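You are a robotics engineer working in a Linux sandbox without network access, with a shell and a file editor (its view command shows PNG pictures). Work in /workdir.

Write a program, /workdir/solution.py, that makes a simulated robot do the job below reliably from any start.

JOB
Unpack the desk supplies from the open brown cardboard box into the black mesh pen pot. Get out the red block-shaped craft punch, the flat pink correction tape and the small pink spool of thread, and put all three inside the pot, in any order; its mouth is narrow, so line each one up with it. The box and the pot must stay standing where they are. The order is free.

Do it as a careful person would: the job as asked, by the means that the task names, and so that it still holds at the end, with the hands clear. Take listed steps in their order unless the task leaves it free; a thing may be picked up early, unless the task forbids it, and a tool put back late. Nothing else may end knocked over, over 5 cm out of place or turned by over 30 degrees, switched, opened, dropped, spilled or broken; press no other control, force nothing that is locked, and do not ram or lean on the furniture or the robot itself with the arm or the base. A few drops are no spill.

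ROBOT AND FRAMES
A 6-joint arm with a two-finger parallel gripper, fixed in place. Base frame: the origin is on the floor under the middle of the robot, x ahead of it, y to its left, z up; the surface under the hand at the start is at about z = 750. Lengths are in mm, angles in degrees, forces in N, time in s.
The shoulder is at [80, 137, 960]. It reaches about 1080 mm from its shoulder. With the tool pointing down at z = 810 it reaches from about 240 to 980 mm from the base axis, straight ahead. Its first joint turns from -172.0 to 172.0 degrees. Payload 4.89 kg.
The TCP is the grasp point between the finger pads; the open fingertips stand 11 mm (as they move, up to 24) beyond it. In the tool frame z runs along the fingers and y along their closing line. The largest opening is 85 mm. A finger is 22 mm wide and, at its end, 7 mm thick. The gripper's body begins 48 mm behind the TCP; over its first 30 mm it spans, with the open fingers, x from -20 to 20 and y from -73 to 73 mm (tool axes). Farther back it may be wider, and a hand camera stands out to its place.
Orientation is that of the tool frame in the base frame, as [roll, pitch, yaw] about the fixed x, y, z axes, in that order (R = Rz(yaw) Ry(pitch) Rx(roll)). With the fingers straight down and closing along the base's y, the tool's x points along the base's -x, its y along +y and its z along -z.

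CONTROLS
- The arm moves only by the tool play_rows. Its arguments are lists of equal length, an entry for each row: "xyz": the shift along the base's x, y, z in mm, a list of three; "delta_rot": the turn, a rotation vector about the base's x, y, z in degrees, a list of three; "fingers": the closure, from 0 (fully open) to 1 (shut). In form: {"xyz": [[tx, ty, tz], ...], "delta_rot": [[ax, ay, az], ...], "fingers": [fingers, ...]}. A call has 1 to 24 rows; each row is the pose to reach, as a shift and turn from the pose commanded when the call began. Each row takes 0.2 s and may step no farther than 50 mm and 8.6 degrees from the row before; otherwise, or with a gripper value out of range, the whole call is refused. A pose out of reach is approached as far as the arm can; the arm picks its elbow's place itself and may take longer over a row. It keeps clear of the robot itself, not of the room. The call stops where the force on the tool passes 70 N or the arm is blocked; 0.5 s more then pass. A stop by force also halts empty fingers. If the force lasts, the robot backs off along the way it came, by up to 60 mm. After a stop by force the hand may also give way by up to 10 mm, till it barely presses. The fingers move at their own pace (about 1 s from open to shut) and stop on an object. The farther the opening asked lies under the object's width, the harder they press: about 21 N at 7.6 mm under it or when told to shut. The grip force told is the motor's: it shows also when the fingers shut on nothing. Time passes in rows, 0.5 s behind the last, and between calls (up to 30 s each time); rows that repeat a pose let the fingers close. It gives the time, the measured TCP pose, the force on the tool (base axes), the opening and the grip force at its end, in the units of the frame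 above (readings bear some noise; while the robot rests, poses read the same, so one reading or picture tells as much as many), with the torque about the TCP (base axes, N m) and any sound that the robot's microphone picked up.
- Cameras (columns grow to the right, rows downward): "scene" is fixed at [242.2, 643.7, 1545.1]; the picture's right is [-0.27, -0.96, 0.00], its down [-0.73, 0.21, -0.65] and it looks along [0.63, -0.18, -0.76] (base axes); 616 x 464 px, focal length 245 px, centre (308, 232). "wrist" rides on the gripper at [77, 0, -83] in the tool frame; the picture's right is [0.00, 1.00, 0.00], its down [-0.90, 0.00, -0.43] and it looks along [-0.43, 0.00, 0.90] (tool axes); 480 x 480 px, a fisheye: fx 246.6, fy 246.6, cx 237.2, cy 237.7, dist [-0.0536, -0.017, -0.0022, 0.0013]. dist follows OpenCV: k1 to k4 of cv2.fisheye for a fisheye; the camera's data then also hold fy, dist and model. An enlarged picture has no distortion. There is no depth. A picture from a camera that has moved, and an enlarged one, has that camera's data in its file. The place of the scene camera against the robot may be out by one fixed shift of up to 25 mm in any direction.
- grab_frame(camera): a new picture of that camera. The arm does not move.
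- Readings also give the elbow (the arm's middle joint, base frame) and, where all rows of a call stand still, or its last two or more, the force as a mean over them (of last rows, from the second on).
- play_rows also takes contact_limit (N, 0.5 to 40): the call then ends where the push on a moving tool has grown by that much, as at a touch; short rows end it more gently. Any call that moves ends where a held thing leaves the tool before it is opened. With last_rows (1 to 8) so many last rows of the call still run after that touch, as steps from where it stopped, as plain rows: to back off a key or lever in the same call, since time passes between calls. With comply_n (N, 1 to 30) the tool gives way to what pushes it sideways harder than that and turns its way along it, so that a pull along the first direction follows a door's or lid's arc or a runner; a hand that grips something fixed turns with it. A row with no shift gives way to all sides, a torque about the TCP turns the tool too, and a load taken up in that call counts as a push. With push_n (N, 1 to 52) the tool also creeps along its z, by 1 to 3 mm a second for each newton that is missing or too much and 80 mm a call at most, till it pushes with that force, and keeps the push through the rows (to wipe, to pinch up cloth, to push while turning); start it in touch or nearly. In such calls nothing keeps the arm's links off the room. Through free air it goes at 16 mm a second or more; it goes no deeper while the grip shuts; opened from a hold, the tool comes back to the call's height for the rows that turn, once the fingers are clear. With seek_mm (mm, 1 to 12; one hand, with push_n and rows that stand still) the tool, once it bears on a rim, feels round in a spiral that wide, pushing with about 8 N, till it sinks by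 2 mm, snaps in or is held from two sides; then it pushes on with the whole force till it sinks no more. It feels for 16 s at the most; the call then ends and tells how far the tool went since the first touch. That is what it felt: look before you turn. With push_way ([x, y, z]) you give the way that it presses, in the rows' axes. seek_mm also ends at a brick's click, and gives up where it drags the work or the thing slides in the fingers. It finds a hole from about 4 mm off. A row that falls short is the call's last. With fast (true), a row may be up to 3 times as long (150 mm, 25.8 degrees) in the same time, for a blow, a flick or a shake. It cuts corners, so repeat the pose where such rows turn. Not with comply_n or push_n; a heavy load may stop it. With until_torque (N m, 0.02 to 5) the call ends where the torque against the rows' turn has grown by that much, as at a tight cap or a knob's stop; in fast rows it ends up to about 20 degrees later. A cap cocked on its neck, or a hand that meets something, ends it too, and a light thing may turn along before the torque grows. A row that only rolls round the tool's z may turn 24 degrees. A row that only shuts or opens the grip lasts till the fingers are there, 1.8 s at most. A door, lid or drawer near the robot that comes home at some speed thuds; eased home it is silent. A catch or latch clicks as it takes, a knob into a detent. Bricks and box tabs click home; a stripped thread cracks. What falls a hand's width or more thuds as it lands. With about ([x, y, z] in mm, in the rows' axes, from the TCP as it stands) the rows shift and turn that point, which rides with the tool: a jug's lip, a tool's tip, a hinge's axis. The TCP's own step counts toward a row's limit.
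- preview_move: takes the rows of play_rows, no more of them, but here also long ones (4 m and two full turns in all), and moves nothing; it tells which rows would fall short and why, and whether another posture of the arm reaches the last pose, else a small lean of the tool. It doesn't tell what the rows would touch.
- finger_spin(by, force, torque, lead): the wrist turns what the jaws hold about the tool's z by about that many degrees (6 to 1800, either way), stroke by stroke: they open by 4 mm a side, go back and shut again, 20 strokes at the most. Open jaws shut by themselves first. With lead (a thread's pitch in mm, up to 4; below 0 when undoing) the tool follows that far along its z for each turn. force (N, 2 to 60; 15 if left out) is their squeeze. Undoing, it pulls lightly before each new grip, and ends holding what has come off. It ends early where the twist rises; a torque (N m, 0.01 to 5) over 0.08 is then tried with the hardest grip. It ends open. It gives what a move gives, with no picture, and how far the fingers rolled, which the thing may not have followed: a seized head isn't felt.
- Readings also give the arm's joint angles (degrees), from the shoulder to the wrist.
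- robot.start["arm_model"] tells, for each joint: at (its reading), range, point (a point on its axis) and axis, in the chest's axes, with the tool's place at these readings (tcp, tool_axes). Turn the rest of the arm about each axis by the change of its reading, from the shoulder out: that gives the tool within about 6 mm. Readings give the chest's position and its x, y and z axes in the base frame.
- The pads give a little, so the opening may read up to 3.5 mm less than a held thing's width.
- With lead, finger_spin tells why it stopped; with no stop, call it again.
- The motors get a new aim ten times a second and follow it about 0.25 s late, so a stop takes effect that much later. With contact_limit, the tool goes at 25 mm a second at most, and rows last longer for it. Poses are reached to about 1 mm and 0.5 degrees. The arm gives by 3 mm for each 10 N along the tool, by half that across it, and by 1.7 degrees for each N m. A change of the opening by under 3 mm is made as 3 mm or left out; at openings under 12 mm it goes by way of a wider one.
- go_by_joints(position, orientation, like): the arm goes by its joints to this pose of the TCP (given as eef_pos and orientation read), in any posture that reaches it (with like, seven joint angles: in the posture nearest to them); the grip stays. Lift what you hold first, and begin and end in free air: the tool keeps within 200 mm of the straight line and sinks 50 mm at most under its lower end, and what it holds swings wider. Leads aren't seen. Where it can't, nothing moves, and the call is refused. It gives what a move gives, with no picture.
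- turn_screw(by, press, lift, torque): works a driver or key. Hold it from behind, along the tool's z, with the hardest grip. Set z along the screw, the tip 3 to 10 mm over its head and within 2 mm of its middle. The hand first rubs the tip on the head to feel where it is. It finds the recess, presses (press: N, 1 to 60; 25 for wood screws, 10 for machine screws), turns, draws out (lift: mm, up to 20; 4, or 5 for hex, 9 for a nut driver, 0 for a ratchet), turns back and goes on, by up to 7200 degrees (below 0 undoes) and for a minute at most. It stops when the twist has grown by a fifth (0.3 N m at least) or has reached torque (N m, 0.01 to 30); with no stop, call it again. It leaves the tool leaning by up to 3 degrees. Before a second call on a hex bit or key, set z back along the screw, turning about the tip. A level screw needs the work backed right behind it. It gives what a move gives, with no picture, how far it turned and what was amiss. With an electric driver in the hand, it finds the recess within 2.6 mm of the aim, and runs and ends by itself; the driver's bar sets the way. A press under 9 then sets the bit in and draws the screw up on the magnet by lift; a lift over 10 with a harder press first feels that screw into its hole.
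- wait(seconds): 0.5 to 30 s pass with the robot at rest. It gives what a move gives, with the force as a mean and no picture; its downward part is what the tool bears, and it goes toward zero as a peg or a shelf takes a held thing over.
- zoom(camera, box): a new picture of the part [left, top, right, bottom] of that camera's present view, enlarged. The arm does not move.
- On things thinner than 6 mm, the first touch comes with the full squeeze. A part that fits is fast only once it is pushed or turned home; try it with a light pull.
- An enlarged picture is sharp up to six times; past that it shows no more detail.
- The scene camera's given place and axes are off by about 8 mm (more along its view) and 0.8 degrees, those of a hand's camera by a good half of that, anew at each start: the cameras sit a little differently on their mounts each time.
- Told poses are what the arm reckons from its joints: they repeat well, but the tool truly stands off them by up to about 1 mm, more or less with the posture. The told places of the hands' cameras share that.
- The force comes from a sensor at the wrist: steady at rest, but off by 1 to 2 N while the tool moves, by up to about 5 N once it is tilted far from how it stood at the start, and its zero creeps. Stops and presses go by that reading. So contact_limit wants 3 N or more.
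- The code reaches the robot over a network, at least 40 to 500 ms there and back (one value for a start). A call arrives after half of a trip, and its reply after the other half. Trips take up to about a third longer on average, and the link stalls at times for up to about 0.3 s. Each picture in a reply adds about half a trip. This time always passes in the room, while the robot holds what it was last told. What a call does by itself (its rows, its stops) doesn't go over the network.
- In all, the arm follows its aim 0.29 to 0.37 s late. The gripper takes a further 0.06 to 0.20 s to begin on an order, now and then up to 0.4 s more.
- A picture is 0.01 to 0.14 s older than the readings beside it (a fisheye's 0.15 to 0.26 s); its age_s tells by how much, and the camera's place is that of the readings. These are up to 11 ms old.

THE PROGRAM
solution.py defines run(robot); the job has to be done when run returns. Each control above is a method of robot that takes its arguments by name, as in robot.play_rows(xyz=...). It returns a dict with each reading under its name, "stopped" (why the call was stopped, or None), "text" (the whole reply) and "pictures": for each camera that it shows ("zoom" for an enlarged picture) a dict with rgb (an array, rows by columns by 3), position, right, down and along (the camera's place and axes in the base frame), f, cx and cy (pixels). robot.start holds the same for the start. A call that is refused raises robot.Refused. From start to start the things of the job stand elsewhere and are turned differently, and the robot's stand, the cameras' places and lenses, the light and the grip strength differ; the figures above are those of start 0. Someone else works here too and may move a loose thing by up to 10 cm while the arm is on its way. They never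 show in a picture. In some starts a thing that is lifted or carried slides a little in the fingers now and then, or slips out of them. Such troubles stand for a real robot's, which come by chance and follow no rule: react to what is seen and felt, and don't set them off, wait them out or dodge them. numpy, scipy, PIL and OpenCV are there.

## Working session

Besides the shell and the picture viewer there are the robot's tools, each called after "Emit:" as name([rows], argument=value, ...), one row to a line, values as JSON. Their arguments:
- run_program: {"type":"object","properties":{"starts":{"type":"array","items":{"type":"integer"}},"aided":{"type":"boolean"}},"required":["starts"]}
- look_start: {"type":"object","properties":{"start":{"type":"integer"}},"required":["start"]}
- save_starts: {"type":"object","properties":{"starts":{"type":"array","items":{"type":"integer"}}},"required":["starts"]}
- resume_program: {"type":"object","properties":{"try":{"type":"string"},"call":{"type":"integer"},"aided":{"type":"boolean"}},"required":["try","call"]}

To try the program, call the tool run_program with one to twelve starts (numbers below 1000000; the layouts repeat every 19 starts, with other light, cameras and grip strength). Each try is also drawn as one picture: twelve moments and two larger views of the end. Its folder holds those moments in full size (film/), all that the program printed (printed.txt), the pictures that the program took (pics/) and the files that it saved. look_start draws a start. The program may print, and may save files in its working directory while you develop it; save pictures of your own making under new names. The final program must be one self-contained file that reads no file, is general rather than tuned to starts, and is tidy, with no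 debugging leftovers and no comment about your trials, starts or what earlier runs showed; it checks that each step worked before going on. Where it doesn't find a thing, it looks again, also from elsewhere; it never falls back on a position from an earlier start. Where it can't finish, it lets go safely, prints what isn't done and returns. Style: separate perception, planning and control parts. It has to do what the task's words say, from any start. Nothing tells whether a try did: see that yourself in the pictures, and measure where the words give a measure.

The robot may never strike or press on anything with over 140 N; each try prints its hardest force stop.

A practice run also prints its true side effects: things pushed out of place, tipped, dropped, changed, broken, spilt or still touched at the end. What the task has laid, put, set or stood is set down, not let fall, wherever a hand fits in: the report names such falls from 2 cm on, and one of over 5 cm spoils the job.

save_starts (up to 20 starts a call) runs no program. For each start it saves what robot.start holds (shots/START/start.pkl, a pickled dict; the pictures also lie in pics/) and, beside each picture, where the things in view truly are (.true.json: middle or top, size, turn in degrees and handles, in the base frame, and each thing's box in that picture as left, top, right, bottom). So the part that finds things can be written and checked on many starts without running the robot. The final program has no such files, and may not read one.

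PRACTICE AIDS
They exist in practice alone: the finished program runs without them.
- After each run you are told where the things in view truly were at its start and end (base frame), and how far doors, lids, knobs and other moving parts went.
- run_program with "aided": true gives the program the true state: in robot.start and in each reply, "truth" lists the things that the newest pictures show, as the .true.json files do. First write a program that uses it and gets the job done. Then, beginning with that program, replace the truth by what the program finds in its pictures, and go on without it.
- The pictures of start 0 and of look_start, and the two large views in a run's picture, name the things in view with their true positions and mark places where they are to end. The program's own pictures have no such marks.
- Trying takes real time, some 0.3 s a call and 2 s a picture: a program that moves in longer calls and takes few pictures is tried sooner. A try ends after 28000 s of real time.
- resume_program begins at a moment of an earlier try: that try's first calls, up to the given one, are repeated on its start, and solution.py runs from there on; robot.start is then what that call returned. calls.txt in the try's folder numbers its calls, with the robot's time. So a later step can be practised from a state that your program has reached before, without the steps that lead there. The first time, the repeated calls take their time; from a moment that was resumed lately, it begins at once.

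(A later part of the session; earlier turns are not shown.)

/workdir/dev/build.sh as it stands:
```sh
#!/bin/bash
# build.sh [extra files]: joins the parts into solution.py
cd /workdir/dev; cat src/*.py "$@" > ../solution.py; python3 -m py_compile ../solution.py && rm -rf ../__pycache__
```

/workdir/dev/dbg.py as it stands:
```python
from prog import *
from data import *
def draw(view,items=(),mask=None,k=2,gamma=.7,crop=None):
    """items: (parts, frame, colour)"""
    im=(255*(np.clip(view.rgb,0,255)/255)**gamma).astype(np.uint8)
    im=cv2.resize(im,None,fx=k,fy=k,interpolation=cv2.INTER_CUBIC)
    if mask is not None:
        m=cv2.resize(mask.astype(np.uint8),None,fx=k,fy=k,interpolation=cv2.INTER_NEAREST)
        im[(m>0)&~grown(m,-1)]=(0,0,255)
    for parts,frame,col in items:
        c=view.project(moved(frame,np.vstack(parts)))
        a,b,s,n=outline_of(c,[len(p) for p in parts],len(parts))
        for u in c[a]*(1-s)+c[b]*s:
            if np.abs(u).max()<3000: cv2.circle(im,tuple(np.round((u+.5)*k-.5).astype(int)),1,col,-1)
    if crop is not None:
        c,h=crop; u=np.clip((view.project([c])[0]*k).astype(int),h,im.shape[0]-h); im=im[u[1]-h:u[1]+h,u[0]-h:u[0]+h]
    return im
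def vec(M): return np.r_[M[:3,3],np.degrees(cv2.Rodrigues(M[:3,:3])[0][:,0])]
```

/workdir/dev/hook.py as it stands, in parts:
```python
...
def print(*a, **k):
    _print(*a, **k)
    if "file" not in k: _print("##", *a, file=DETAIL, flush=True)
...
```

```bash
cd /workdir/dev; cat src/d_control.py; cat hook.py
```

```text
# ======================================================================================
# Control
# ======================================================================================

TOUCH_FORCE = 3.5
DRAG_FORCE = 3.0
ATTEMPTS = 12


class Setback(Exception):
    """A step did not work out; the hand has to get clear and look again."""


class Arm:
    """Moves, grips and takes pictures."""

    def __init__(self, robot):
        self.robot, self.reading = robot, robot.start
        self.lens = robot.start["pictures"]["wrist"]
        self.calibration = Calibration()
        self.frame = self.measured_frame()
        self.closure = 0.0

    def measured_frame(self):
        rotation = Rotation.from_euler("xyz", self.reading["orientation"], degrees=True)
        return pose(self.reading["eef_pos"], rotation.as_matrix())

    @property
    def stance(self):
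        return Stance.of(self.frame)

    @property
    def width(self):
        return float(self.reading["grip_width"])

    @property
    def holding(self):
        return self.closure == 1.0 and self.width > 6

    def play(self, frames, **limits):
        """Plays poses as rows and tells whether the last one was reached."""
        for first in range(0, len(frames), 20):
            rows = frames[first:first + 20]
            turns = Rotation.from_matrix([row[:3, :3] @ self.frame[:3, :3].T for row in rows])
            self.reading = self.robot.play_rows(
                xyz=[(row[:3, 3] - self.frame[:3, 3]).tolist() for row in rows],
                delta_rot=turns.as_rotvec(degrees=True).tolist(), fingers=[self.closure] * len(rows), **limits)
            if self.reading["stopped"]:
                self.frame = self.measured_frame()
                return False
            self.frame = rows[-1]
        return bool(np.linalg.norm(self.measured_frame()[:3, 3] - self.frame[:3, 3]) < 8)

    def rows_to(self, target, step):
        start = self.stance
        angle = np.hypot(target.heading - start.heading, target.tilt - start.tilt)
        count = int(max(np.linalg.norm(target.position - start.position) / step, angle / 7.5)) + 1
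        return [start.toward(target, (k + 1) / count).frame for k in range(count)] + [target.frame] * 2

    def move(self, target, step=35.0):
        """Goes straight through free air."""
        if not self.play(self.rows_to(target, step)):
            raise Setback(self.reading["stopped"] or "the arm fell short")

    def feel(self, target, step=5.0, limit=TOUCH_FORCE):
        """Goes straight and slowly; tells whether it got there without touching anything."""
        held = self.holding
        arrived = self.play(self.rows_to(target, step), contact_limit=limit)
        if held and not self.holding:
            raise Setback("the thing slipped out")
        return arrived

    def bear_down(self, force, depth):
        """Sinks in small steps until the tool bears on something with this force; tells whether it does."""
        unloaded = self.robot.wait(seconds=0.6)["contact_force"][2]
        for _ in range(int(depth / 0.7)):
            self.play([self.stance.shifted((0, 0, -0.7)).frame] * 3)
            if self.reading["contact_force"][2] - unloaded > force:
                return True
        return False

    def rise(self):
        if self.frame[2, 3] < TRAVEL_Z - 3:
            self.move(self.stance.at_height(TRAVEL_Z), step=20.0)

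    def travel(self, target):
        """Goes up, and across to the target or to the travel height over it."""
        self.rise()
        self.move(target.at_height(max(target.position[2], TRAVEL_Z)))

    def set_opening(self, opening):
        self.closure = float(np.clip(1 - opening / MAX_OPENING, 0, 1))
        self.play([self.frame] * 4)

    def look(self, point=None, radius=60.0):
        """A picture of the wrist camera, enlarged round a point if one is given."""
        if point is None:
            picture = self.robot.grab_frame(camera="wrist")["pictures"]["wrist"]
        else:
            camera = self.frame @ CAMERA_IN_TOOL @ self.calibration.mount
            box = zoom_box(self.lens, moved(np.linalg.inv(camera), point), radius)
            picture = self.robot.zoom(camera="wrist", box=box)["pictures"]["zoom"]
        view = View(picture, self.width, self.calibration)
        self.frame = view.tool
        return view


class Job:
    """Finds the box and the pot, and packs the items one after the other."""

    def __init__(self, robot):
        self.arm, self.scene = Arm(robot), Scene()
        self.last_grasp = None      # where the held thing can be put back
        self.pot_before = None      # the view into the pot, and its centre, before the next item goes in

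    # ----- Finding things -----

    def survey(self, spot, heading=180.0):
        """A wide picture from high over a spot of the table."""
        self.arm.travel(viewpoint((spot[0], spot[1], BOX_RIM_Z + 210) + 25 * direction(heading), heading, 12.0))
        return self.arm.look()

    def table_spots(self, near):
        """Spots whose pictures cover the table within reach, the nearest first."""
        spots = [np.array([640.0, y]) for y in (-450, -200, 50, 300, 550)]
        return sorted(spots, key=lambda spot: np.linalg.norm(spot - near[:2]))

    def locate_box(self):
        arm = self.arm
        view = View(arm.lens, arm.width, arm.calibration)
        for spot in [None, *self.table_spots(arm.frame[:3, 3])]:
            view = view if spot is None else self.survey(spot)
            arm.calibration.gains = arm.calibration.gains * colour_gains(view)
            for middle, _ in cardboard_patches(View(view.picture, view.opening, arm.calibration)):
                for _ in range(2):
                    if middle[0] < 300 or np.linalg.norm(middle[:2]) > 900:
                        break
                    above = self.survey(middle)
                    box = find_box(above)
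                    if box is None:
                        break
                    if np.linalg.norm(box[:2, 3] - middle[:2]) < 50:
                        self.scene.box = box
                        return above
                    middle = box[:3, 3]
        raise Setback("the box was not found")

    def calibrate(self, box_view):
        """Measures the camera's mount and colour cast with the fingers just over the box."""
        arm, box = self.arm, self.scene.box
        arm.calibration.gains = arm.calibration.gains * colour_gains(box_view)
        box_views = [View(box_view.picture, box_view.opening, arm.calibration)]
        box_views += [self.survey(box[:3, 3], heading) for heading in (90.0, 270.0)]
        for shift in (0, -60, 60):
            stance = Stance(moved(box, (0, shift, BOX_RIM_Z + 32)) - (25, 0, 0), 180.0)
            arm.travel(stance)
            arm.move(stance)
            views = []
            for opening in (MAX_OPENING, 40.0):
                arm.set_opening(opening)
                views.append(arm.look(moved(arm.frame, (0, 0, 10)), 70.0))
            mount = find_mount(views, box_views, box)
            if mount is not None:
                arm.calibration.mount = mount
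                return
        raise Setback("the camera's mount could not be measured")

    def over_pot(self, pot):
        """Looks down into a pot that is thought to be at this place; gives the view and its centre or None."""
        self.arm.travel(viewpoint((pot[0], pot[1] - 10, POT_RIM_Z + 185), 270.0, 10.0))
        view = self.arm.look((*pot, POT_RIM_Z), 75.0)
        centre, quality = find_pot(view, pot, 25.0)
        return view, (centre if quality > GOOD_RING else None)

    def locate_pot(self):
        """Finds the pot afresh, first near where it was last seen; gives a view into it."""
        known = self.scene.pot
        if known is not None:
            view, centre = self.over_pot(known)
            if centre is not None:
                self.scene.pot = centre
                return view
        for spot in self.table_spots(self.scene.box[:2, 3] - (0, 400) if known is None else known):
            guess, quality = find_pot(self.survey(spot), spot, 260.0)
            if quality > GOOD_RING and not in_box(self.scene.box, (*guess, 0)):
                view, centre = self.over_pot(guess)
                if centre is not None:
                    self.scene.pot = centre
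                    return view
        raise Setback("the pot was not found")

    def sight(self, item, point):
        """The pose of an item near a point, from an enlarged picture, and the quality of the fit."""
        box = self.scene.box if in_box(self.scene.box, point) else None
        silhouette = things_in(self.arm.look(point), box)

        def allowed(other):
            return np.linalg.norm(other[:2] - point[:2]) < 45

        return find_item(silhouette, item, self.scene.floor_at(point), allowed)

    def locate_in_box(self, item):
        """Updates the box and what lies in it; gives the item's pose or None."""
        scene = self.scene
        for shift in (0, 70):
            view = self.survey(moved(scene.box, (0, shift, 0)))
            box = find_box(view)
            scene.box = scene.box if box is None else box
            silhouette, scene.loose = things_in(view, scene.box), {}
            for other in ITEMS:
                if other not in scene.packed:
                    place, quality = find_item(silhouette, other, BOX_FLOOR_Z, lambda p: in_box(scene.box, p))
                    if quality > POOR_FIT:
                        scene.loose[other] = place
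            if item in scene.loose:
                place, quality = self.sight(item, scene.loose[item][:3, 3])
                if quality > POOR_FIT:
                    return place
        return None

    def locate_on_table(self, item):
        """Looks for an item that has fallen outside the box; gives its pose or None."""
        scene = self.scene
        for spot in self.table_spots((scene.box[:2, 3] + scene.pot) / 2):
            def allowed(point):
                return np.linalg.norm(point[:2] - spot) < 280 and not in_box(scene.box, point)

            rough, quality = find_item(things_in(self.survey(spot)), item, TABLE_Z, allowed)
            if quality > POOR_FIT:
                self.arm.travel(viewpoint((rough[0, 3] - 20, rough[1, 3], BOX_RIM_Z + 160)))
                place, quality = self.sight(item, rough[:3, 3])
                if quality > GOOD_FIT:
                    return place
        return None

    def is_in_pot(self, item):
        after = self.locate_pot(), self.scene.pot
        within, on_rim = newly_in_pot(item, self.pot_before, after)
        arrived = within > 120 and on_rim < 25
        if arrived:
            self.pot_before = after
        return arrived

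    # ----- Handling things -----

    def take(self, item, place, planner):
        """Grips the item, checking it on the way down; planner(place, near) gives a grasp or None."""
        arm = self.arm
        grasp = planner(place, None)
        arm.set_opening(grasp.opening)
        arm.travel(grasp.stance)
        if not arm.feel(grasp.stance.shifted((0, 0, 50))):
            self.scene.least_gap = min(self.scene.least_gap + 2, EASY_GAP - 1)
            raise Setback("the hand touched something on its way down")
        place, quality = self.sight(item, place[:3, 3])
        better = planner(place, grasp.stance) if quality > POOR_FIT else None
        if better is None or not alike(better.stance, grasp.stance):
            raise Setback("it does not lie as it did")
        if abs(better.opening - grasp.opening) > 3:
            arm.set_opening(better.opening)
        arm.feel(better.stance.shifted((0, 0, 40)))
        arm.feel(better.stance, step=4.0)
        if arm.frame[2, 3] > better.stance.position[2] + 4:
            raise Setback("the fingers touched something before they were round it")
        box = self.scene.box if in_box(self.scene.box, place[:3, 3]) else None
        silhouette = things_in(arm.look(place[:3, 3]), box)
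        if colour_share(silhouette, item, place) < 0.2:
            raise Setback("it is no longer between the fingers")
        self.last_grasp = better
        in_tool = np.linalg.inv(arm.frame) @ place
        arm.set_opening(0)
        if not arm.holding:
            raise Setback("the fingers closed on nothing")
        return better, place, in_tool

    def set_down(self, stance, opening):
        """Lowers the held thing until it rests, lets go and rises."""
        self.arm.feel(stance.shifted((0, 0, 8)))
        self.arm.feel(stance.shifted((0, 0, 0.5)), step=2.0)
        self.arm.set_opening(opening)
        self.arm.rise()

    def shift(self, item, place):
        """Moves an item that cannot be gripped for the pot to a freer place in the box."""
        arm, scene = self.arm, self.scene
        targets = free_places(scene, item, place)

        def planner(place, near):
            grasps = loose_grasps(scene, item, place, near)[:15]
            return next((g for g in grasps if plan_shift(scene, item, place, g, targets)), None)

        if planner(place, None) is None:
            self.drag(item, place, targets)
            return
        grasp, place, _ = self.take(item, place, planner)
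        end, lift = plan_shift(scene, item, place, grasp, targets)
        if not (arm.feel(arm.stance.shifted((0, 0, lift))) and arm.feel(end.shifted((0, 0, lift)))):
            end = arm.stance.at_height(end.position[2])
        self.set_down(end, grasp.opening)

    def drag(self, item, place, targets):
        """Draws an item out of a corner with a light touch of the shut fingers on its top."""
        arm = self.arm
        plan = None if item.has_button else plan_drag(self.scene, item, place, targets)
        if plan is None:
            raise Setback("there is no room for the fingers at it")
        start, way = plan
        arm.set_opening(0)
        arm.travel(start)
        if not arm.feel(start.shifted((0, 0, 8))):
            raise Setback("the hand touched something on its way down")
        if not arm.bear_down(DRAG_FORCE, 14.0):
            raise Setback("the fingers did not find its top")
        arm.feel(arm.stance.shifted(way), limit=4 * DRAG_FORCE)
        arm.rise()

    def line_up(self, item, in_tool):
        """Measures the pot and the held item in one picture; gives the insertion and the item's pose in the hand."""
        arm, scene = self.arm, self.scene
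        pinch = in_tool[:3, 3]
        for _ in range(2):
            arm.travel(Stance.placing(pinch, (scene.pot[0], scene.pot[1] + 65, TRAVEL_Z - 15), 270.0, 12.0))
            view = arm.look((scene.pot[0], scene.pot[1] + 30, POT_RIM_Z + 35), 75.0)
            measured, quality = find_held(view, item, in_tool)
            in_tool = measured if quality > GOOD_FIT else in_tool
            centre, quality = find_pot(view, scene.pot, 25.0, view.mask_of(item.parts, view.tool @ in_tool))
            if quality > GOOD_RING:
                scene.pot = centre
                insertion = plan_insertion(scene, item, in_tool, arm.width)
                if insertion:
                    return insertion, in_tool
            self.locate_pot()
        raise Setback("it could not be lined up with the pot")

    def insert(self, item, in_tool):
        """Lowers the held item into the pot and lets go once it is within the mouth."""
        arm = self.arm
        for _ in range(3):
            plan, in_tool = self.line_up(item, in_tool)
            arm.travel(plan.stance)
            if arm.feel(plan.stance.at_height(plan.entry_z)):
                arm.feel(plan.stance, step=2.5)
            if arm.frame[2, 3] > plan.inside_z + 1.5:
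                continue
            view = arm.look((*self.scene.pot, POT_RIM_Z) + 20 * direction(plan.stance.heading), 70.0)
            centre, quality = find_pot(view, self.scene.pot, 15.0)
            if quality > FAINT_RING and np.linalg.norm(centre - self.scene.pot) < 10:
                arm.set_opening(plan.opening)
                arm.move(arm.stance.at_height(plan.entry_z), step=8.0)
                return
        raise Setback("it did not go into the pot's mouth")

    def get_clear(self):
        """Puts back what the hand still holds, and rises with the fingers open."""
        arm = self.arm
        for _ in range(3):
            try:
                if arm.holding:
                    arm.travel(self.last_grasp.stance)
                    self.set_down(self.last_grasp.stance, self.last_grasp.opening)
                arm.rise()
                arm.set_opening(MAX_OPENING)
                return
            except Setback as setback:
                print(f"While getting clear: {setback}.")

    def pack(self, item):
        """Gets one item into the pot; tells whether it is there."""
        scene = self.scene
        for _ in range(ATTEMPTS):
            try:
                place = self.locate_in_box(item)
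                if place is None and self.is_in_pot(item):
                    return True
                place = self.locate_on_table(item) if place is None else place
                if place is None:
                    print(f"The {item.name} cannot be seen anywhere.")
                    return False
                if plan_grasp(scene, item, place) is None:
                    self.shift(item, place)
                    continue
                grasp, _, in_tool = self.take(item, place, lambda place, near: plan_grasp(scene, item, place, near))
                if abs(self.arm.width - grasp.width) > 4:
                    raise Setback("the grip is not as wide as the thing")
                self.insert(item, in_tool)
                if self.is_in_pot(item):
                    return True
            except Setback as setback:
                print(f"The {item.name}: {setback}.")
                self.get_clear()
        return False

    def run(self):
        try:
            self.arm.set_opening(MAX_OPENING)
            self.calibrate(self.locate_box())
            self.pot_before = self.locate_pot(), self.scene.pot
            for item in ITEMS:
                if self.pack(item):
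                    self.scene.packed.append(item)
        except (Setback, self.arm.robot.Refused) as trouble:
            print(f"Giving up: {trouble}.")
        self.get_clear()
        missing = [item.name for item in ITEMS if item not in self.scene.packed]
        print("Not in the pot: " + ", ".join(missing) + "." if missing else "All three things are in the pot.")


def run(robot):
    Job(robot).run()


# ---- development hooks ----
import pickle, time, sys
LOG = []
TRUTH = {}
def _short(v):
    if isinstance(v, np.ndarray):
        if v.shape == (4, 4):
            return f"<{v[:3,3].round(1).tolist()} h{heading_of(v[:,0]):.0f} xz{v[2,0]:.2f} zz{v[2,2]:.2f}>"
        return str(v.round(1).tolist())
    if isinstance(v, (tuple, list)): return "(" + ", ".join(_short(x) for x in v[:4]) + ")"
    if isinstance(v, float): return f"{v:.2f}"
    if isinstance(v, Stance): return f"S{v.position.round(1).tolist()} h{v.heading:.0f} t{v.tilt:.0f}"
    if isinstance(v, Grasp): return f"G[{_short(v.stance)} w{v.width:.0f} c{v.cost:.1f}]"
    if isinstance(v, Insertion): return f"I[{_short(v.stance)} e{v.entry_z:.0f} i{v.inside_z:.0f}]"
    if isinstance(v, Item): return v.name[-5:]
    if isinstance(v, (View, Silhouette)): return "."
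    return str(v)[:60]
DETAIL = open("detail.txt", "w")
def note(*a): print(*a, file=DETAIL, flush=True)
_print = print
def print(*a, **k):
    _print(*a, **k)
    if "file" not in k: _print("##", *a, file=DETAIL, flush=True)
def _wrap(name):
    f = globals()[name]
    def g(*a, **k):
        r = f(*a, **k)
        if sys._getframe(1).f_code.co_name not in ("free_places",):
            note("   ", name, *[_short(x) for x in a if isinstance(x, Item)], "->", _short(r))
        LOG.append(dict(kind=name, args=[x for x in a if isinstance(x, (np.ndarray, float))], item=[x.name for x in a if isinstance(x, Item)], result=r if name.startswith(("find", "colour")) else None)) if name.startswith(("find", "colour")) else None
        return r
    globals()[name] = g
for _n in ("find_box", "find_mount", "find_item", "find_held", "find_pot", "newly_in_pot", "plan_drag", "plan_grasp", "plan_insertion", "plan_shift"): _wrap(_n)
NAMES = ("craft punch", "correction tape", "thread spool", "pen pot", "sachets stock box")
class Spy:
    def __init__(s, robot): s.r = robot; s.start = robot.start; s.Refused = robot.Refused; s.n = 0; s.job = None
    def play_rows(s, **k):
        o = s.r.play_rows(**k); s.n += 1
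        if o["stopped"] or "contact_limit" in k or not np.any(np.abs(k["xyz"]) > .01):
            note(f"{s.n} t{o['t']} {sys._getframe(3).f_code.co_name}/{sys._getframe(2).f_code.co_name} {o['eef_pos']} w{o['grip_width']} F{o['contact_force']} {(o['stopped'] or '')[:60]} {o.get('heard') or ''}")
        return o
    def pic(s, o, key):
        s.n += 1; T = {t["name"]: t for t in o.get("truth") or []}
        fr = sys._getframe(3); tag = fr.f_code.co_name + "<" + fr.f_back.f_code.co_name
        a = s.job.arm
        LOG.append(dict(kind="pic", n=s.n, tag=tag, cam=o["pictures"][key], truth=T, width=a.width, mount=a.calibration.mount, gains=a.calibration.gains))
        note(f"{s.n} PIC {tag} f{o['pictures'][key]['f']:.0f}", " | ".join(f"{n[-5:]} {[int(v) for v in T[n]['centre']]} y{T[n]['yaw']:.0f} t{T[n]['tilt']}" for n in NAMES if n in T))
        return o
    def wait(s, **k):
        s.n += 1; o = s.r.wait(**k); note(s.n, 'wait', o['contact_force']); return o
    def grab_frame(s, **k): return s.pic(s.r.grab_frame(**k), "wrist")
    def zoom(s, **k): return s.pic(s.r.zoom(**k), "zoom")
def run(robot):
    spy = Spy(robot); spy.job = Job(spy); t0 = time.time()
    try:
        globals().get("scenario", Job.run)(spy.job)
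    finally:
        pickle.dump(LOG, open("log.pkl", "wb"))
        print("calls", spy.n, "t", spy.job.arm.reading["t"], "real", round(time.time() - t0))
```

```bash
cd /workdir; ls runs; cut -c1-230 runs/010_start0/detail.txt | tail -n +18 | grep -v plan_grasp | head -120
```

```text
002_start2
003_start2
004_start2
005_start2
006_start0
006_start1
007_start0
007_start1
007_start3
008_start0
008_start1
008_start10
008_start12
008_start14
008_start15
008_start17
008_start4
008_start5
008_start6
008_start7
008_start9
009_start0
009_start1
010_start0
010_start4
    plan_drag  tape -> None
## setback there is no room for the fingers at it
19 t32.9 get_clear/set_opening [669.9, 202.8, 978.5] w85.2 F[-0.5, 0.5, -0.5]  
21 PIC survey<locate_in_box f247 punch [640, 200, 765] y-90 t0 |  tape [640, 110, 760] y-90 t0 | spool [640, 285, 774] y-90 t0 | n pot [730, -64, 799] y-145 t0 | k box [640, 200, 808] y0 t0
    find_box -> <[640.8, 198.6, 0.0] h-0 xz0.00 zz1.00>
    find_item punch -> (<[640.4, 199.7, 765.5] h179 xz0.00 zz1.00>, 0.69)
    find_item  tape -> (<[640.3, 108.0, 760.0] h-65 xz0.00 zz1.00>, 0.69)
    find_item spool -> (<[640.3, 285.2, 774.5] h83 xz-1.00 zz0.00>, 0.82)
22 PIC sight<locate_in_box f1113 punch [640, 200, 765] y-90 t0 |  tape [640, 110, 760] y-90 t0 | spool [640, 285, 774] y-90 t0 | n pot [730, -64, 799] y-145 t0 | k box [640, 200, 808] y0 t0
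    find_item  tape -> (<[641.6, 109.2, 760.0] h-67 xz0.00 zz1.00>, 0.91)
    plan_drag  tape -> (S[638.8, 104.4, 792.6] h60 t-10, [-0.9, -0.6, 0.0])
23 t40.2 drag/set_opening [674.0, 198.5, 979.3] w0.0 F[-0.9, 0.5, -0.6]  
25 t49.5 drag/feel [639.5, 104.1, 839.2] w0.0 F[-1.1, 0.7, 0.0]  
26 t52.2 drag/feel [639.3, 104.0, 800.3] w0.0 F[-1.0, 0.2, 0.0]  
27 wait [-0.7, -0.2, -0.1]
42 t73.5 drag/feel [639.1, 103.9, 792.3] w0.0 F[1.2, 1.4, 4.5]  
45 PIC survey<locate_in_box f247 punch [640, 200, 765] y-90 t0 |  tape [639, 110, 760] y-90 t0 | spool [640, 285, 774] y-90 t0 | n pot [730, -64, 799] y-145 t0 | k box [640, 200, 808] y0 t0
    find_box -> <[641.2, 198.5, 0.0] h0 xz0.00 zz1.00>
    find_item punch -> (<[640.9, 199.3, 765.5] h0 xz0.00 zz1.00>, 0.76)
    find_item  tape -> (<[639.5, 107.6, 760.0] h-67 xz0.00 zz1.00>, 0.70)
    find_item spool -> (<[639.9, 285.3, 774.5] h73 xz-1.00 zz0.00>, 0.82)
46 PIC sight<locate_in_box f1109 punch [640, 200, 765] y-90 t0 |  tape [639, 110, 760] y-90 t0 | spool [640, 285, 774] y-90 t0 | n pot [730, -64, 799] y-145 t0 | k box [640, 200, 808] y0 t0
    find_item  tape -> (<[640.9, 108.8, 760.0] h-67 xz0.00 zz1.00>, 0.90)
48 PIC survey<locate_in_box f247 punch [640, 200, 765] y-90 t0 |  tape [639, 110, 760] y-90 t0 | spool [640, 285, 774] y-90 t0 | n pot [730, -64, 799] y-145 t0 | k box [640, 200, 808] y0 t0
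    find_box -> <[640.8, 198.7, 0.0] h0 xz0.00 zz1.00>
    find_item punch -> (<[640.7, 199.8, 765.5] h180 xz0.00 zz1.00>, 0.75)
    find_item  tape -> (<[639.2, 107.6, 760.0] h-66 xz0.00 zz1.00>, 0.70)
    find_item spool -> (<[640.0, 285.2, 774.5] h74 xz-1.00 zz0.00>, 0.82)
49 PIC sight<locate_in_box f1040 punch [640, 200, 765] y-90 t0 |  tape [639, 110, 760] y-90 t0 | spool [640, 285, 774] y-90 t0 | n pot [730, -64, 799] y-145 t0 | k box [640, 200, 808] y0 t0
    find_item spool -> (<[640.4, 285.6, 774.5] h82 xz-1.00 zz0.00>, 0.91)
    plan_drag spool -> (S[644.4, 280.9, 822.2] h130 t25, [-50.8, 31.9, 0.0])
50 t87.2 drag/set_opening [674.4, 198.4, 979.5] w0.0 F[-0.7, 0.0, -0.9]  
52 t94.5 drag/feel [644.5, 280.1, 840.0] w0.0 F[0.9, 0.4, -0.1]  
53 t96.0 drag/feel [644.7, 280.2, 830.4] w0.0 F[0.8, 0.5, 0.1]  
54 wait [0.6, 0.7, 0.2]
70 t119.0 drag/feel [635.1, 286.8, 825.1] w0.0 F[0.9, 0.2, 2.9] stopped in row 5: the force on the tool changed by as much a 
73 PIC survey<locate_in_box f247 punch [640, 200, 765] y-90 t0 |  tape [639, 110, 760] y-90 t0 | spool [643, 284, 774] y-89 t0 | n pot [730, -64, 799] y-145 t0 | k box [640, 200, 808] y0 t0
    find_box -> <[640.8, 198.5, 0.0] h0 xz0.00 zz1.00>
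    find_item punch -> (<[640.0, 199.5, 765.5] h-180 xz0.00 zz1.00>, 0.76)
    find_item  tape -> (<[639.3, 107.5, 760.0] h-66 xz0.00 zz1.00>, 0.70)
    find_item spool -> (<[642.4, 284.7, 774.5] h77 xz-1.00 zz0.00>, 0.83)
74 PIC sight<locate_in_box f1049 punch [640, 200, 765] y-90 t0 |  tape [639, 110, 760] y-90 t0 | spool [643, 284, 774] y-89 t0 | n pot [730, -64, 799] y-145 t0 | k box [640, 200, 808] y0 t0
    find_item spool -> (<[643.0, 285.0, 774.5] h79 xz-1.00 zz0.00>, 0.92)
    plan_drag spool -> (S[643.8, 284.1, 822.2] h130 t25, [-51.2, 31.4, 0.0])
75 t127.7 drag/set_opening [674.1, 198.8, 978.5] w0.0 F[-0.3, 0.6, -1.0]  
77 t134.9 drag/feel [643.5, 284.0, 839.5] w0.0 F[0.4, 0.6, 0.3]  
78 t136.5 drag/feel [643.6, 283.9, 830.0] w0.0 F[1.0, 0.8, 0.3]  
79 wait [0.7, 0.3, 0.6]
94 t159.9 drag/feel [592.8, 315.4, 820.4] w0.0 F[0.9, 0.6, 0.2]  
97 PIC survey<locate_in_box f247 punch [640, 200, 765] y-90 t0 |  tape [639, 110, 760] y-90 t0 | spool [613, 301, 767] y-122 t90 | n pot [730, -64, 799] y-145 t0 | k box [640, 200, 808] y0 t0
    find_box -> <[640.9, 198.6, 0.0] h0 xz0.00 zz1.00>
    find_item punch -> (<[639.7, 198.7, 765.5] h-179 xz0.00 zz1.00>, 0.67)
    find_item  tape -> (<[639.6, 107.3, 760.0] h-65 xz0.00 zz1.00>, 0.66)
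    find_item spool -> (<[612.7, 301.4, 767.0] h149 xz0.00 zz1.00>, 0.56)
98 PIC sight<locate_in_box f997 punch [640, 200, 765] y-90 t0 |  tape [639, 110, 760] y-90 t0 | spool [613, 301, 767] y-122 t90 | n pot [730, -64, 799] y-145 t0 | k box [640, 200, 808] y0 t0
    find_item spool -> (<[613.9, 301.8, 767.0] h148 xz0.00 zz1.00>, 0.85)
    plan_drag spool -> (S[612.9, 303.5, 807.1] h120 t18, [27.0, -43.2, 0.0])
99 t170.7 drag/set_opening [674.1, 198.6, 978.6] w0.0 F[0.1, 0.7, -0.8]  
101 t178.4 drag/feel [613.1, 303.0, 839.8] w0.0 F[0.7, 0.6, 0.6]  
102 t180.5 drag/feel [613.1, 303.1, 815.1] w0.0 F[0.5, 0.5, 0.8]  
103 wait [0.7, 0.8, 0.7]
## setback the fingers did not find its top
125 t213.8 get_clear/set_opening [612.5, 302.9, 935.9] w85.2 F[0.7, 0.4, -0.2]  
## calls 125 t 213.8 real 283
```

```bash
cd /workdir; sed -n 100,128p runs/010_start0/calls.txt | cut -c1-220; cut -c1-200 runs/010_start4/detail.txt | tail -n +18 | grep -v "plan_grasp\|find_item\|find_box" | head -60; ls runs/010_start0 runs/010_start0/film
```

```text
100 173.7 s play_rows
101 178.4 s play_rows
102 180.5 s play_rows
103 181.7 s wait
104 183.0 s play_rows
105 184.4 s play_rows
106 185.7 s play_rows
107 187.1 s play_rows
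108 188.4 s play_rows
109 189.7 s play_rows
110 191.1 s play_rows
111 192.4 s play_rows
112 193.8 s play_rows
113 195.1 s play_rows
114 196.5 s play_rows
115 197.8 s play_rows
116 199.1 s play_rows
117 200.5 s play_rows
118 201.8 s play_rows
119 203.2 s play_rows
120 204.5 s play_rows
121 205.8 s play_rows
122 207.2 s play_rows
123 208.5 s play_rows
124 211.0 s play_rows
125 213.8 s play_rows
    plan_drag  tape -> None
## setback there is no room for the fingers at it
19 t35.3 get_clear/set_opening [621.3, 204.1, 979.0] w85.1 F[-0.5, -0.4, 0.0]  
21 PIC survey<locate_in_box f247 punch [590, 200, 765] y-90 t0 |  tape [590, 110, 760] y-90 t0 | spool [590, 285, 774] y-90 t0 | n pot [492, -283, 799] y87 t0 | k box [590, 200, 808] y0 t0
22 PIC sight<locate_in_box f1109 punch [590, 200, 765] y-90 t0 |  tape [590, 110, 760] y-90 t0 | spool [590, 285, 774] y-90 t0 | n pot [492, -283, 799] y87 t0 | k box [590, 200, 808] y0 t0
    plan_drag  tape -> (S[587.8, 104.1, 792.6] h60 t-10, [-0.6, 1.7, 0.0])
23 t43.1 drag/set_opening [623.6, 200.7, 979.1] w0.0 F[-0.2, -0.3, 0.3]  
25 t52.6 drag/feel [588.7, 104.2, 839.8] w0.0 F[-1.4, 0.5, 1.0]  
26 t55.4 drag/feel [588.7, 104.1, 801.1] w0.0 F[-0.4, 0.3, 0.9]  
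27 wait [-0.7, 0.5, 1.1]
43 t79.7 drag/feel [588.1, 105.3, 792.3] w0.0 F[1.0, -1.7, 5.3]  
46 PIC survey<locate_in_box f247 punch [590, 200, 765] y-90 t0 |  tape [589, 112, 760] y-90 t0 | spool [590, 285, 774] y-90 t0 | n pot [492, -283, 799] y87 t0 | k box [590, 200, 808] y0 t0
47 PIC sight<locate_in_box f1096 punch [590, 200, 765] y-90 t0 |  tape [589, 112, 760] y-90 t0 | spool [590, 285, 774] y-90 t0 | n pot [492, -283, 799] y87 t0 | k box [590, 200, 808] y0 t0
49 PIC survey<locate_in_box f247 punch [590, 200, 765] y-90 t0 |  tape [589, 112, 760] y-90 t0 | spool [590, 285, 774] y-90 t0 | n pot [492, -283, 799] y87 t0 | k box [590, 200, 808] y0 t0
50 PIC sight<locate_in_box f1046 punch [590, 200, 765] y-90 t0 |  tape [589, 112, 760] y-90 t0 | spool [590, 285, 774] y-90 t0 | n pot [492, -283, 799] y87 t0 | k box [590, 200, 808] y0 t0
    plan_drag spool -> (S[591.1, 284.9, 822.2] h130 t25, [-50.2, 32.8, 0.0])
51 t94.4 drag/set_opening [624.3, 200.7, 979.2] w0.0 F[-0.9, 0.6, 0.0]  
53 t101.8 drag/feel [590.9, 284.6, 839.8] w0.0 F[0.2, 0.2, -0.6]  
54 t103.5 drag/feel [590.8, 284.4, 830.5] w0.0 F[-0.1, 0.2, -0.2]  
55 wait [0.4, 0.3, -0.4]
69 t127.3 drag/feel [540.5, 317.8, 821.7] w0.0 F[-0.1, -0.1, -0.6]  
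72 PIC survey<locate_in_box f247 punch [590, 200, 765] y-90 t0 |  tape [589, 112, 760] y-90 t0 | spool [561, 302, 767] y-123 t90 | n pot [492, -283, 799] y87 t0 | k box [590, 200, 808] y0 t0
73 PIC sight<locate_in_box f1010 punch [590, 200, 765] y-90 t0 |  tape [589, 112, 760] y-90 t0 | spool [561, 302, 767] y-123 t90 | n pot [492, -283, 799] y87 t0 | k box [590, 200, 808] y0 t0
    plan_drag spool -> None
## setback there is no room for the fingers at it
74 t136.7 get_clear/set_opening [623.4, 200.6, 979.0] w85.1 F[-0.5, 0.8, -0.5]  
76 PIC survey<locate_in_box f247 punch [590, 200, 765] y-90 t0 |  tape [589, 112, 760] y-90 t0 | spool [561, 302, 767] y-123 t90 | n pot [492, -283, 799] y87 t0 | k box [590, 200, 808] y0 t0
77 PIC sight<locate_in_box f1003 punch [590, 200, 765] y-90 t0 |  tape [589, 112, 760] y-90 t0 | spool [561, 302, 767] y-123 t90 | n pot [492, -283, 799] y87 t0 | k box [590, 200, 808] y0 t0
    plan_drag spool -> (S[560.6, 303.9, 807.1] h120 t18, [28.7, -41.8, 0.0])
78 t146.0 drag/set_opening [623.5, 200.6, 978.9] w0.0 F[-0.4, 0.3, -0.3]  
80 t153.9 drag/feel [560.8, 304.5, 839.9] w0.0 F[0.6, 0.7, 0.4]  
81 t156.2 drag/feel [560.8, 304.8, 815.7] w0.0 F[0.4, 0.5, 0.3]  
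82 wait [0.6, 0.6, 0.5]
## setback the fingers did not find its top
104 t191.7 get_clear/set_opening [560.8, 304.8, 936.0] w85.1 F[0.7, 0.7, -0.4]  
## calls 104 t 191.7 real 258
runs/010_start0:
calls.txt
detail.txt
film
film.png
log.pkl
pics
printed.txt
solution.py

runs/010_start0/film:
00_0s.png
01_20s.png
02_33s.png
03_55s.png
04_71s.png
05_87s.png
06_100s.png
07_119s.png
08_143s.png
09_171s.png
10_191s.png
11_214s.png
```

View /workdir/runs/010_start0/film.png

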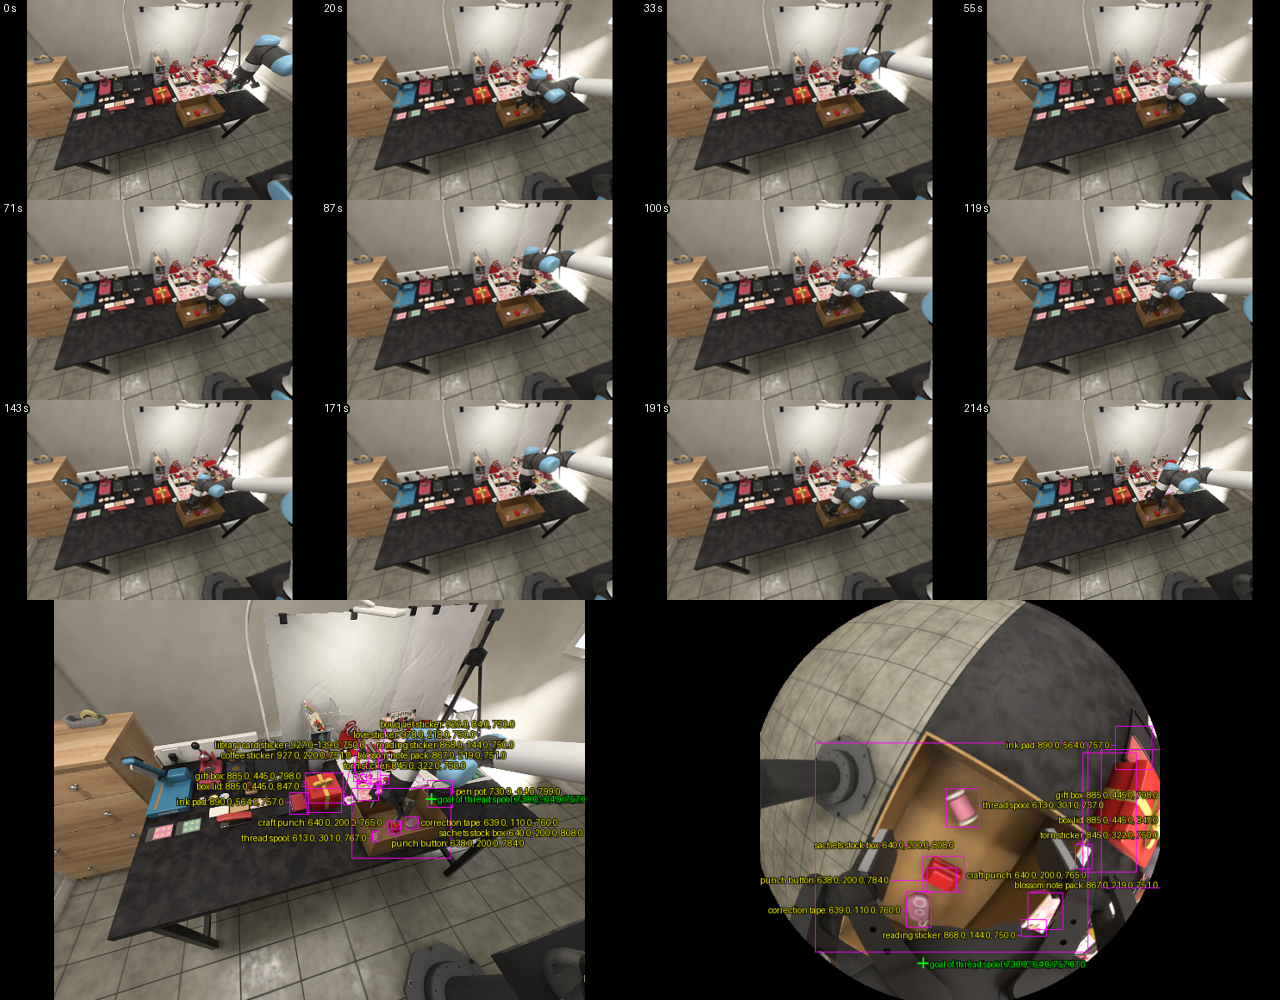

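```bash
cd /workdir; grep -n "take/set_opening\|insert/\|plan_insertion\|newly" runs/009_start0/detail.txt runs/009_start1/detail.txt | cut -c1-200; cat dev/pics.py
```

```text
runs/009_start0/detail.txt:25:18 t28.4 take/set_opening [688.6, 204.2, 993.8] w48.4 F[-0.4, 0.2, -0.1]  
runs/009_start0/detail.txt:34:26 t43.7 take/set_opening [644.3, 199.6, 789.8] w34.0 F[-0.8, 0.5, 0.2]  
runs/009_start0/detail.txt:38:    plan_insertion punch -> I[S[730.7, -62.2, 834.2] h270 t6 e892 i860]
runs/009_start0/detail.txt:39:31 t54.8 insert/feel [731.4, -62.4, 891.2] w34.0 F[-0.7, 0.5, -0.5]  
runs/009_start0/detail.txt:40:32 t59.5 insert/feel [731.4, -62.2, 841.9] w34.0 F[-0.2, 0.1, -0.1]  
runs/009_start0/detail.txt:41:33 t61.2 insert/feel [731.3, -62.5, 834.4] w34.0 F[-0.4, 0.2, -0.4]  
runs/009_start0/detail.txt:44:35 t63.2 insert/set_opening [731.3, -62.6, 834.4] w38.8 F[-0.7, 0.3, 0.1]  
runs/009_start0/detail.txt:58:43 t76.1 take/set_opening [693.7, 197.1, 993.2] w50.0 F[-0.3, 0.0, -0.6]  
runs/009_start0/detail.txt:67:51 t94.0 take/set_opening [637.9, 116.7, 781.7] w34.4 F[-1.3, 0.1, 0.3]  
runs/009_start0/detail.txt:71:    plan_insertion  tape -> I[S[728.8, -66.7, 853.7] h270 t-6 e897 i857]
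runs/009_start0/detail.txt:72:56 t103.7 insert/feel [729.8, -66.3, 896.3] w34.4 F[0.1, 0.0, 0.2]  
runs/009_start0/detail.txt:73:57 t108.4 insert/feel [729.9, -66.3, 854.2] w34.4 F[0.5, 0.0, 0.5]  
runs/009_start0/detail.txt:76:59 t110.4 insert/set_opening [729.9, -66.3, 854.3] w39.6 F[0.6, 0.6, 0.6]  
runs/009_start0/detail.txt:89:67 t122.4 take/set_opening [694.1, 197.5, 992.9] w42.4 F[0.2, 0.0, -0.2]  
runs/009_start0/detail.txt:98:75 t139.6 take/set_opening [639.7, 271.5, 787.6] w26.8 F[1.7, 0.5, 2.8]  
runs/009_start0/detail.txt:102:    plan_insertion spool -> I[S[731.1, -64.9, 847.4] h270 t-12 e894 i853]
runs/009_start0/detail.txt:103:81 t154.4 insert/feel [732.0, -64.4, 894.6] w26.8 F[0.5, 0.0, 0.6]  
runs/009_start0/detail.txt:104:82 t159.2 insert/feel [732.1, -64.7, 847.6] w26.8 F[0.6, 0.4, 0.5]  
runs/009_start0/detail.txt:105:83 t160.1 insert/feel [732.1, -64.7, 847.6] w26.8 F[0.1, 0.8, 0.6]  
runs/009_start0/detail.txt:108:85 t162.3 insert/set_opening [732.1, -64.7, 847.7] w35.2 F[0.3, 0.8, 1.0]  
runs/009_start1/detail.txt:25:18 t35.3 take/set_opening [694.5, 199.7, 993.2] w48.1 F[-0.1, 0.2, 0.5]  
runs/009_start1/detail.txt:45:31 t63.4 take/set_opening [694.2, 198.0, 992.6] w48.1 F[0.1, -0.8, 0.3]  
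runs/009_start1/detail.txt:54:39 t81.2 take/set_opening [702.1, 183.8, 789.1] w34.0 F[0.3, -0.5, 0.0]  
runs/009_start1/detail.txt:58:    plan_insertion punch -> I[S[660.9, -354.2, 834.9] h270 t-7 e891 i860]
runs/009_start1/detail.txt:59:44 t94.5 insert/feel [660.6, -354.5, 891.1] w34.0 F[1.0, -0.2, -0.4]  
runs/009_start1/detail.txt:60:45 t99.6 insert/feel [660.8, -354.4, 842.1] w34.0 F[0.6, -1.5, -0.7]  
runs/009_start1/detail.txt:61:46 t101.6 insert/feel [660.8, -354.2, 834.9] w34.0 F[0.6, -0.2, 0.3]  
runs/009_start1/detail.txt:64:48 t104.4 insert/set_opening [660.8, -354.3, 835.0] w38.9 F[0.7, -0.2, 0.7]  
runs/009_start1/detail.txt:78:56 t121.2 take/set_opening [693.7, 198.3, 992.8] w50.0 F[-0.4, -1.0, 0.2]  
runs/009_start1/detail.txt:87:64 t142.4 take/set_opening [637.1, 116.7, 780.8] w34.3 F[-1.9, 1.8, 0.3]  
runs/009_start1/detail.txt:91:    plan_insertion  tape -> I[S[659.3, -356.3, 853.6] h270 t-5 e896 i856]
runs/009_start1/detail.txt:92:69 t155.4 insert/feel [659.5, -356.5, 895.4] w34.3 F[1.5, -0.9, 0.3]  
runs/009_start1/detail.txt:93:70 t160.2 insert/feel [659.2, -356.3, 853.8] w34.3 F[1.0, -1.1, -0.3]  
runs/009_start1/detail.txt:96:72 t163.0 insert/set_opening [659.2, -356.3, 853.9] w39.2 F[0.7, -0.8, 0.2]  
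runs/009_start1/detail.txt:109:80 t178.7 take/set_opening [694.8, 198.9, 992.8] w42.4 F[0.2, -0.5, 0.3]  
runs/009_start1/detail.txt:118:88 t199.0 take/set_opening [639.7, 272.1, 788.1] w27.3 F[3.3, -3.6, 0.6]  
runs/009_start1/detail.txt:122:    plan_insertion spool -> I[S[662.0, -354.9, 847.0] h270 t-12 e894 i853]
runs/009_start1/detail.txt:123:94 t215.9 insert/feel [661.9, -354.8, 894.0] w27.3 F[0.7, -1.0, 0.8]  
runs/009_start1/detail.txt:124:95 t220.9 insert/feel [662.1, -354.6, 847.2] w27.3 F[1.2, -1.1, 0.4]  
runs/009_start1/detail.txt:125:96 t222.2 insert/feel [662.0, -354.6, 847.3] w27.3 F[1.2, -1.2, 0.1]  
runs/009_start1/detail.txt:128:98 t225.2 insert/set_opening [662.0, -354.6, 847.3] w35.1 F[1.2, -1.2, 0.0]  
from dbg import *
import sys
def runlog(run): return pickle.load(open(f'/workdir/runs/{run}/log.pkl','rb'))
def view_of(e): return View(e['cam'],e['width'],Calibration(e['mount'],e['gains']))
if __name__=='__main__':
    ims=[]
    for run in sys.argv[1].split(','):
      for e in runlog(run):
        if e['kind']=='pic' and (len(sys.argv)<3 or any(k==str(e['n']) or (not k.isdigit() and k in e['tag']) for k in sys.argv[2].split(','))):
            im=e['cam']['rgb'].copy(); cv2.putText(im,f"{run[9:]}:{e['n']} {e['tag']}",(4,20),0,.6,(0,255,255),2); ims.append(im)
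    n=len(ims); cols=int(sys.argv[3]) if len(sys.argv)>3 else (3 if n<=9 else 4 if n<=16 else 6)
    sheet(ims,'/tmp/a.png',cols,min(480,1560//cols))
```

```bash
cd /workdir; cut -c1-170 runs/007_start3/printed.txt | grep -i -n "grip\|width\|spool" | tail -40
```

```text
3:craft punch grip 33.8 21.0 [0.5, -0.3, 0.9] [689.7, 150.1, 790.2] 13.3
8:craft punch grip 0.0 15.9 [-0.1, -0.5, 0.8] [688.5, 149.5, 789.7] 27.0
12:craft punch grip 33.8 20.8 [-0.1, 0.2, 1.0] [639.3, 216.0, 790.4] 41.0
21:correction tape grip 35.0 21.0 [-0.3, -0.3, 1.6] [688.3, 64.6, 779.5] 76.3
26:correction tape grip 35.0 20.2 [-0.7, -1.3, 1.1] [683.3, 69.4, 779.6] 90.2
31:correction tape grip 35.0 20.6 [-0.2, -0.6, 1.4] [683.1, 74.5, 779.6] 102.8
41:thread spool grip 27.7 20.8 [0.9, 0.7, -1.2] [690.1, 223.8, 790.8] 137.6
```

```bash
cd /workdir; python3 -c "
from PIL import Image
im=Image.open('runs/010_start0/film/10_191s.png'); print(im.size)
"; ls runs/010_start0/pics | tail; ls shots | head -30
```

```text
(640, 400)
062_zoom.json
062_zoom.png
092_wrist.json
092_wrist.png
093_zoom.json
093_zoom.png
121_wrist.json
121_wrist.png
122_zoom.json
122_zoom.png
0
1
10
11
12
13
14
15
16
17
18
2
3
4
5
6
7
8
9
```

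```bash
cd /workdir/dev; ./build.sh hook.py
```

```text
(no output)
```

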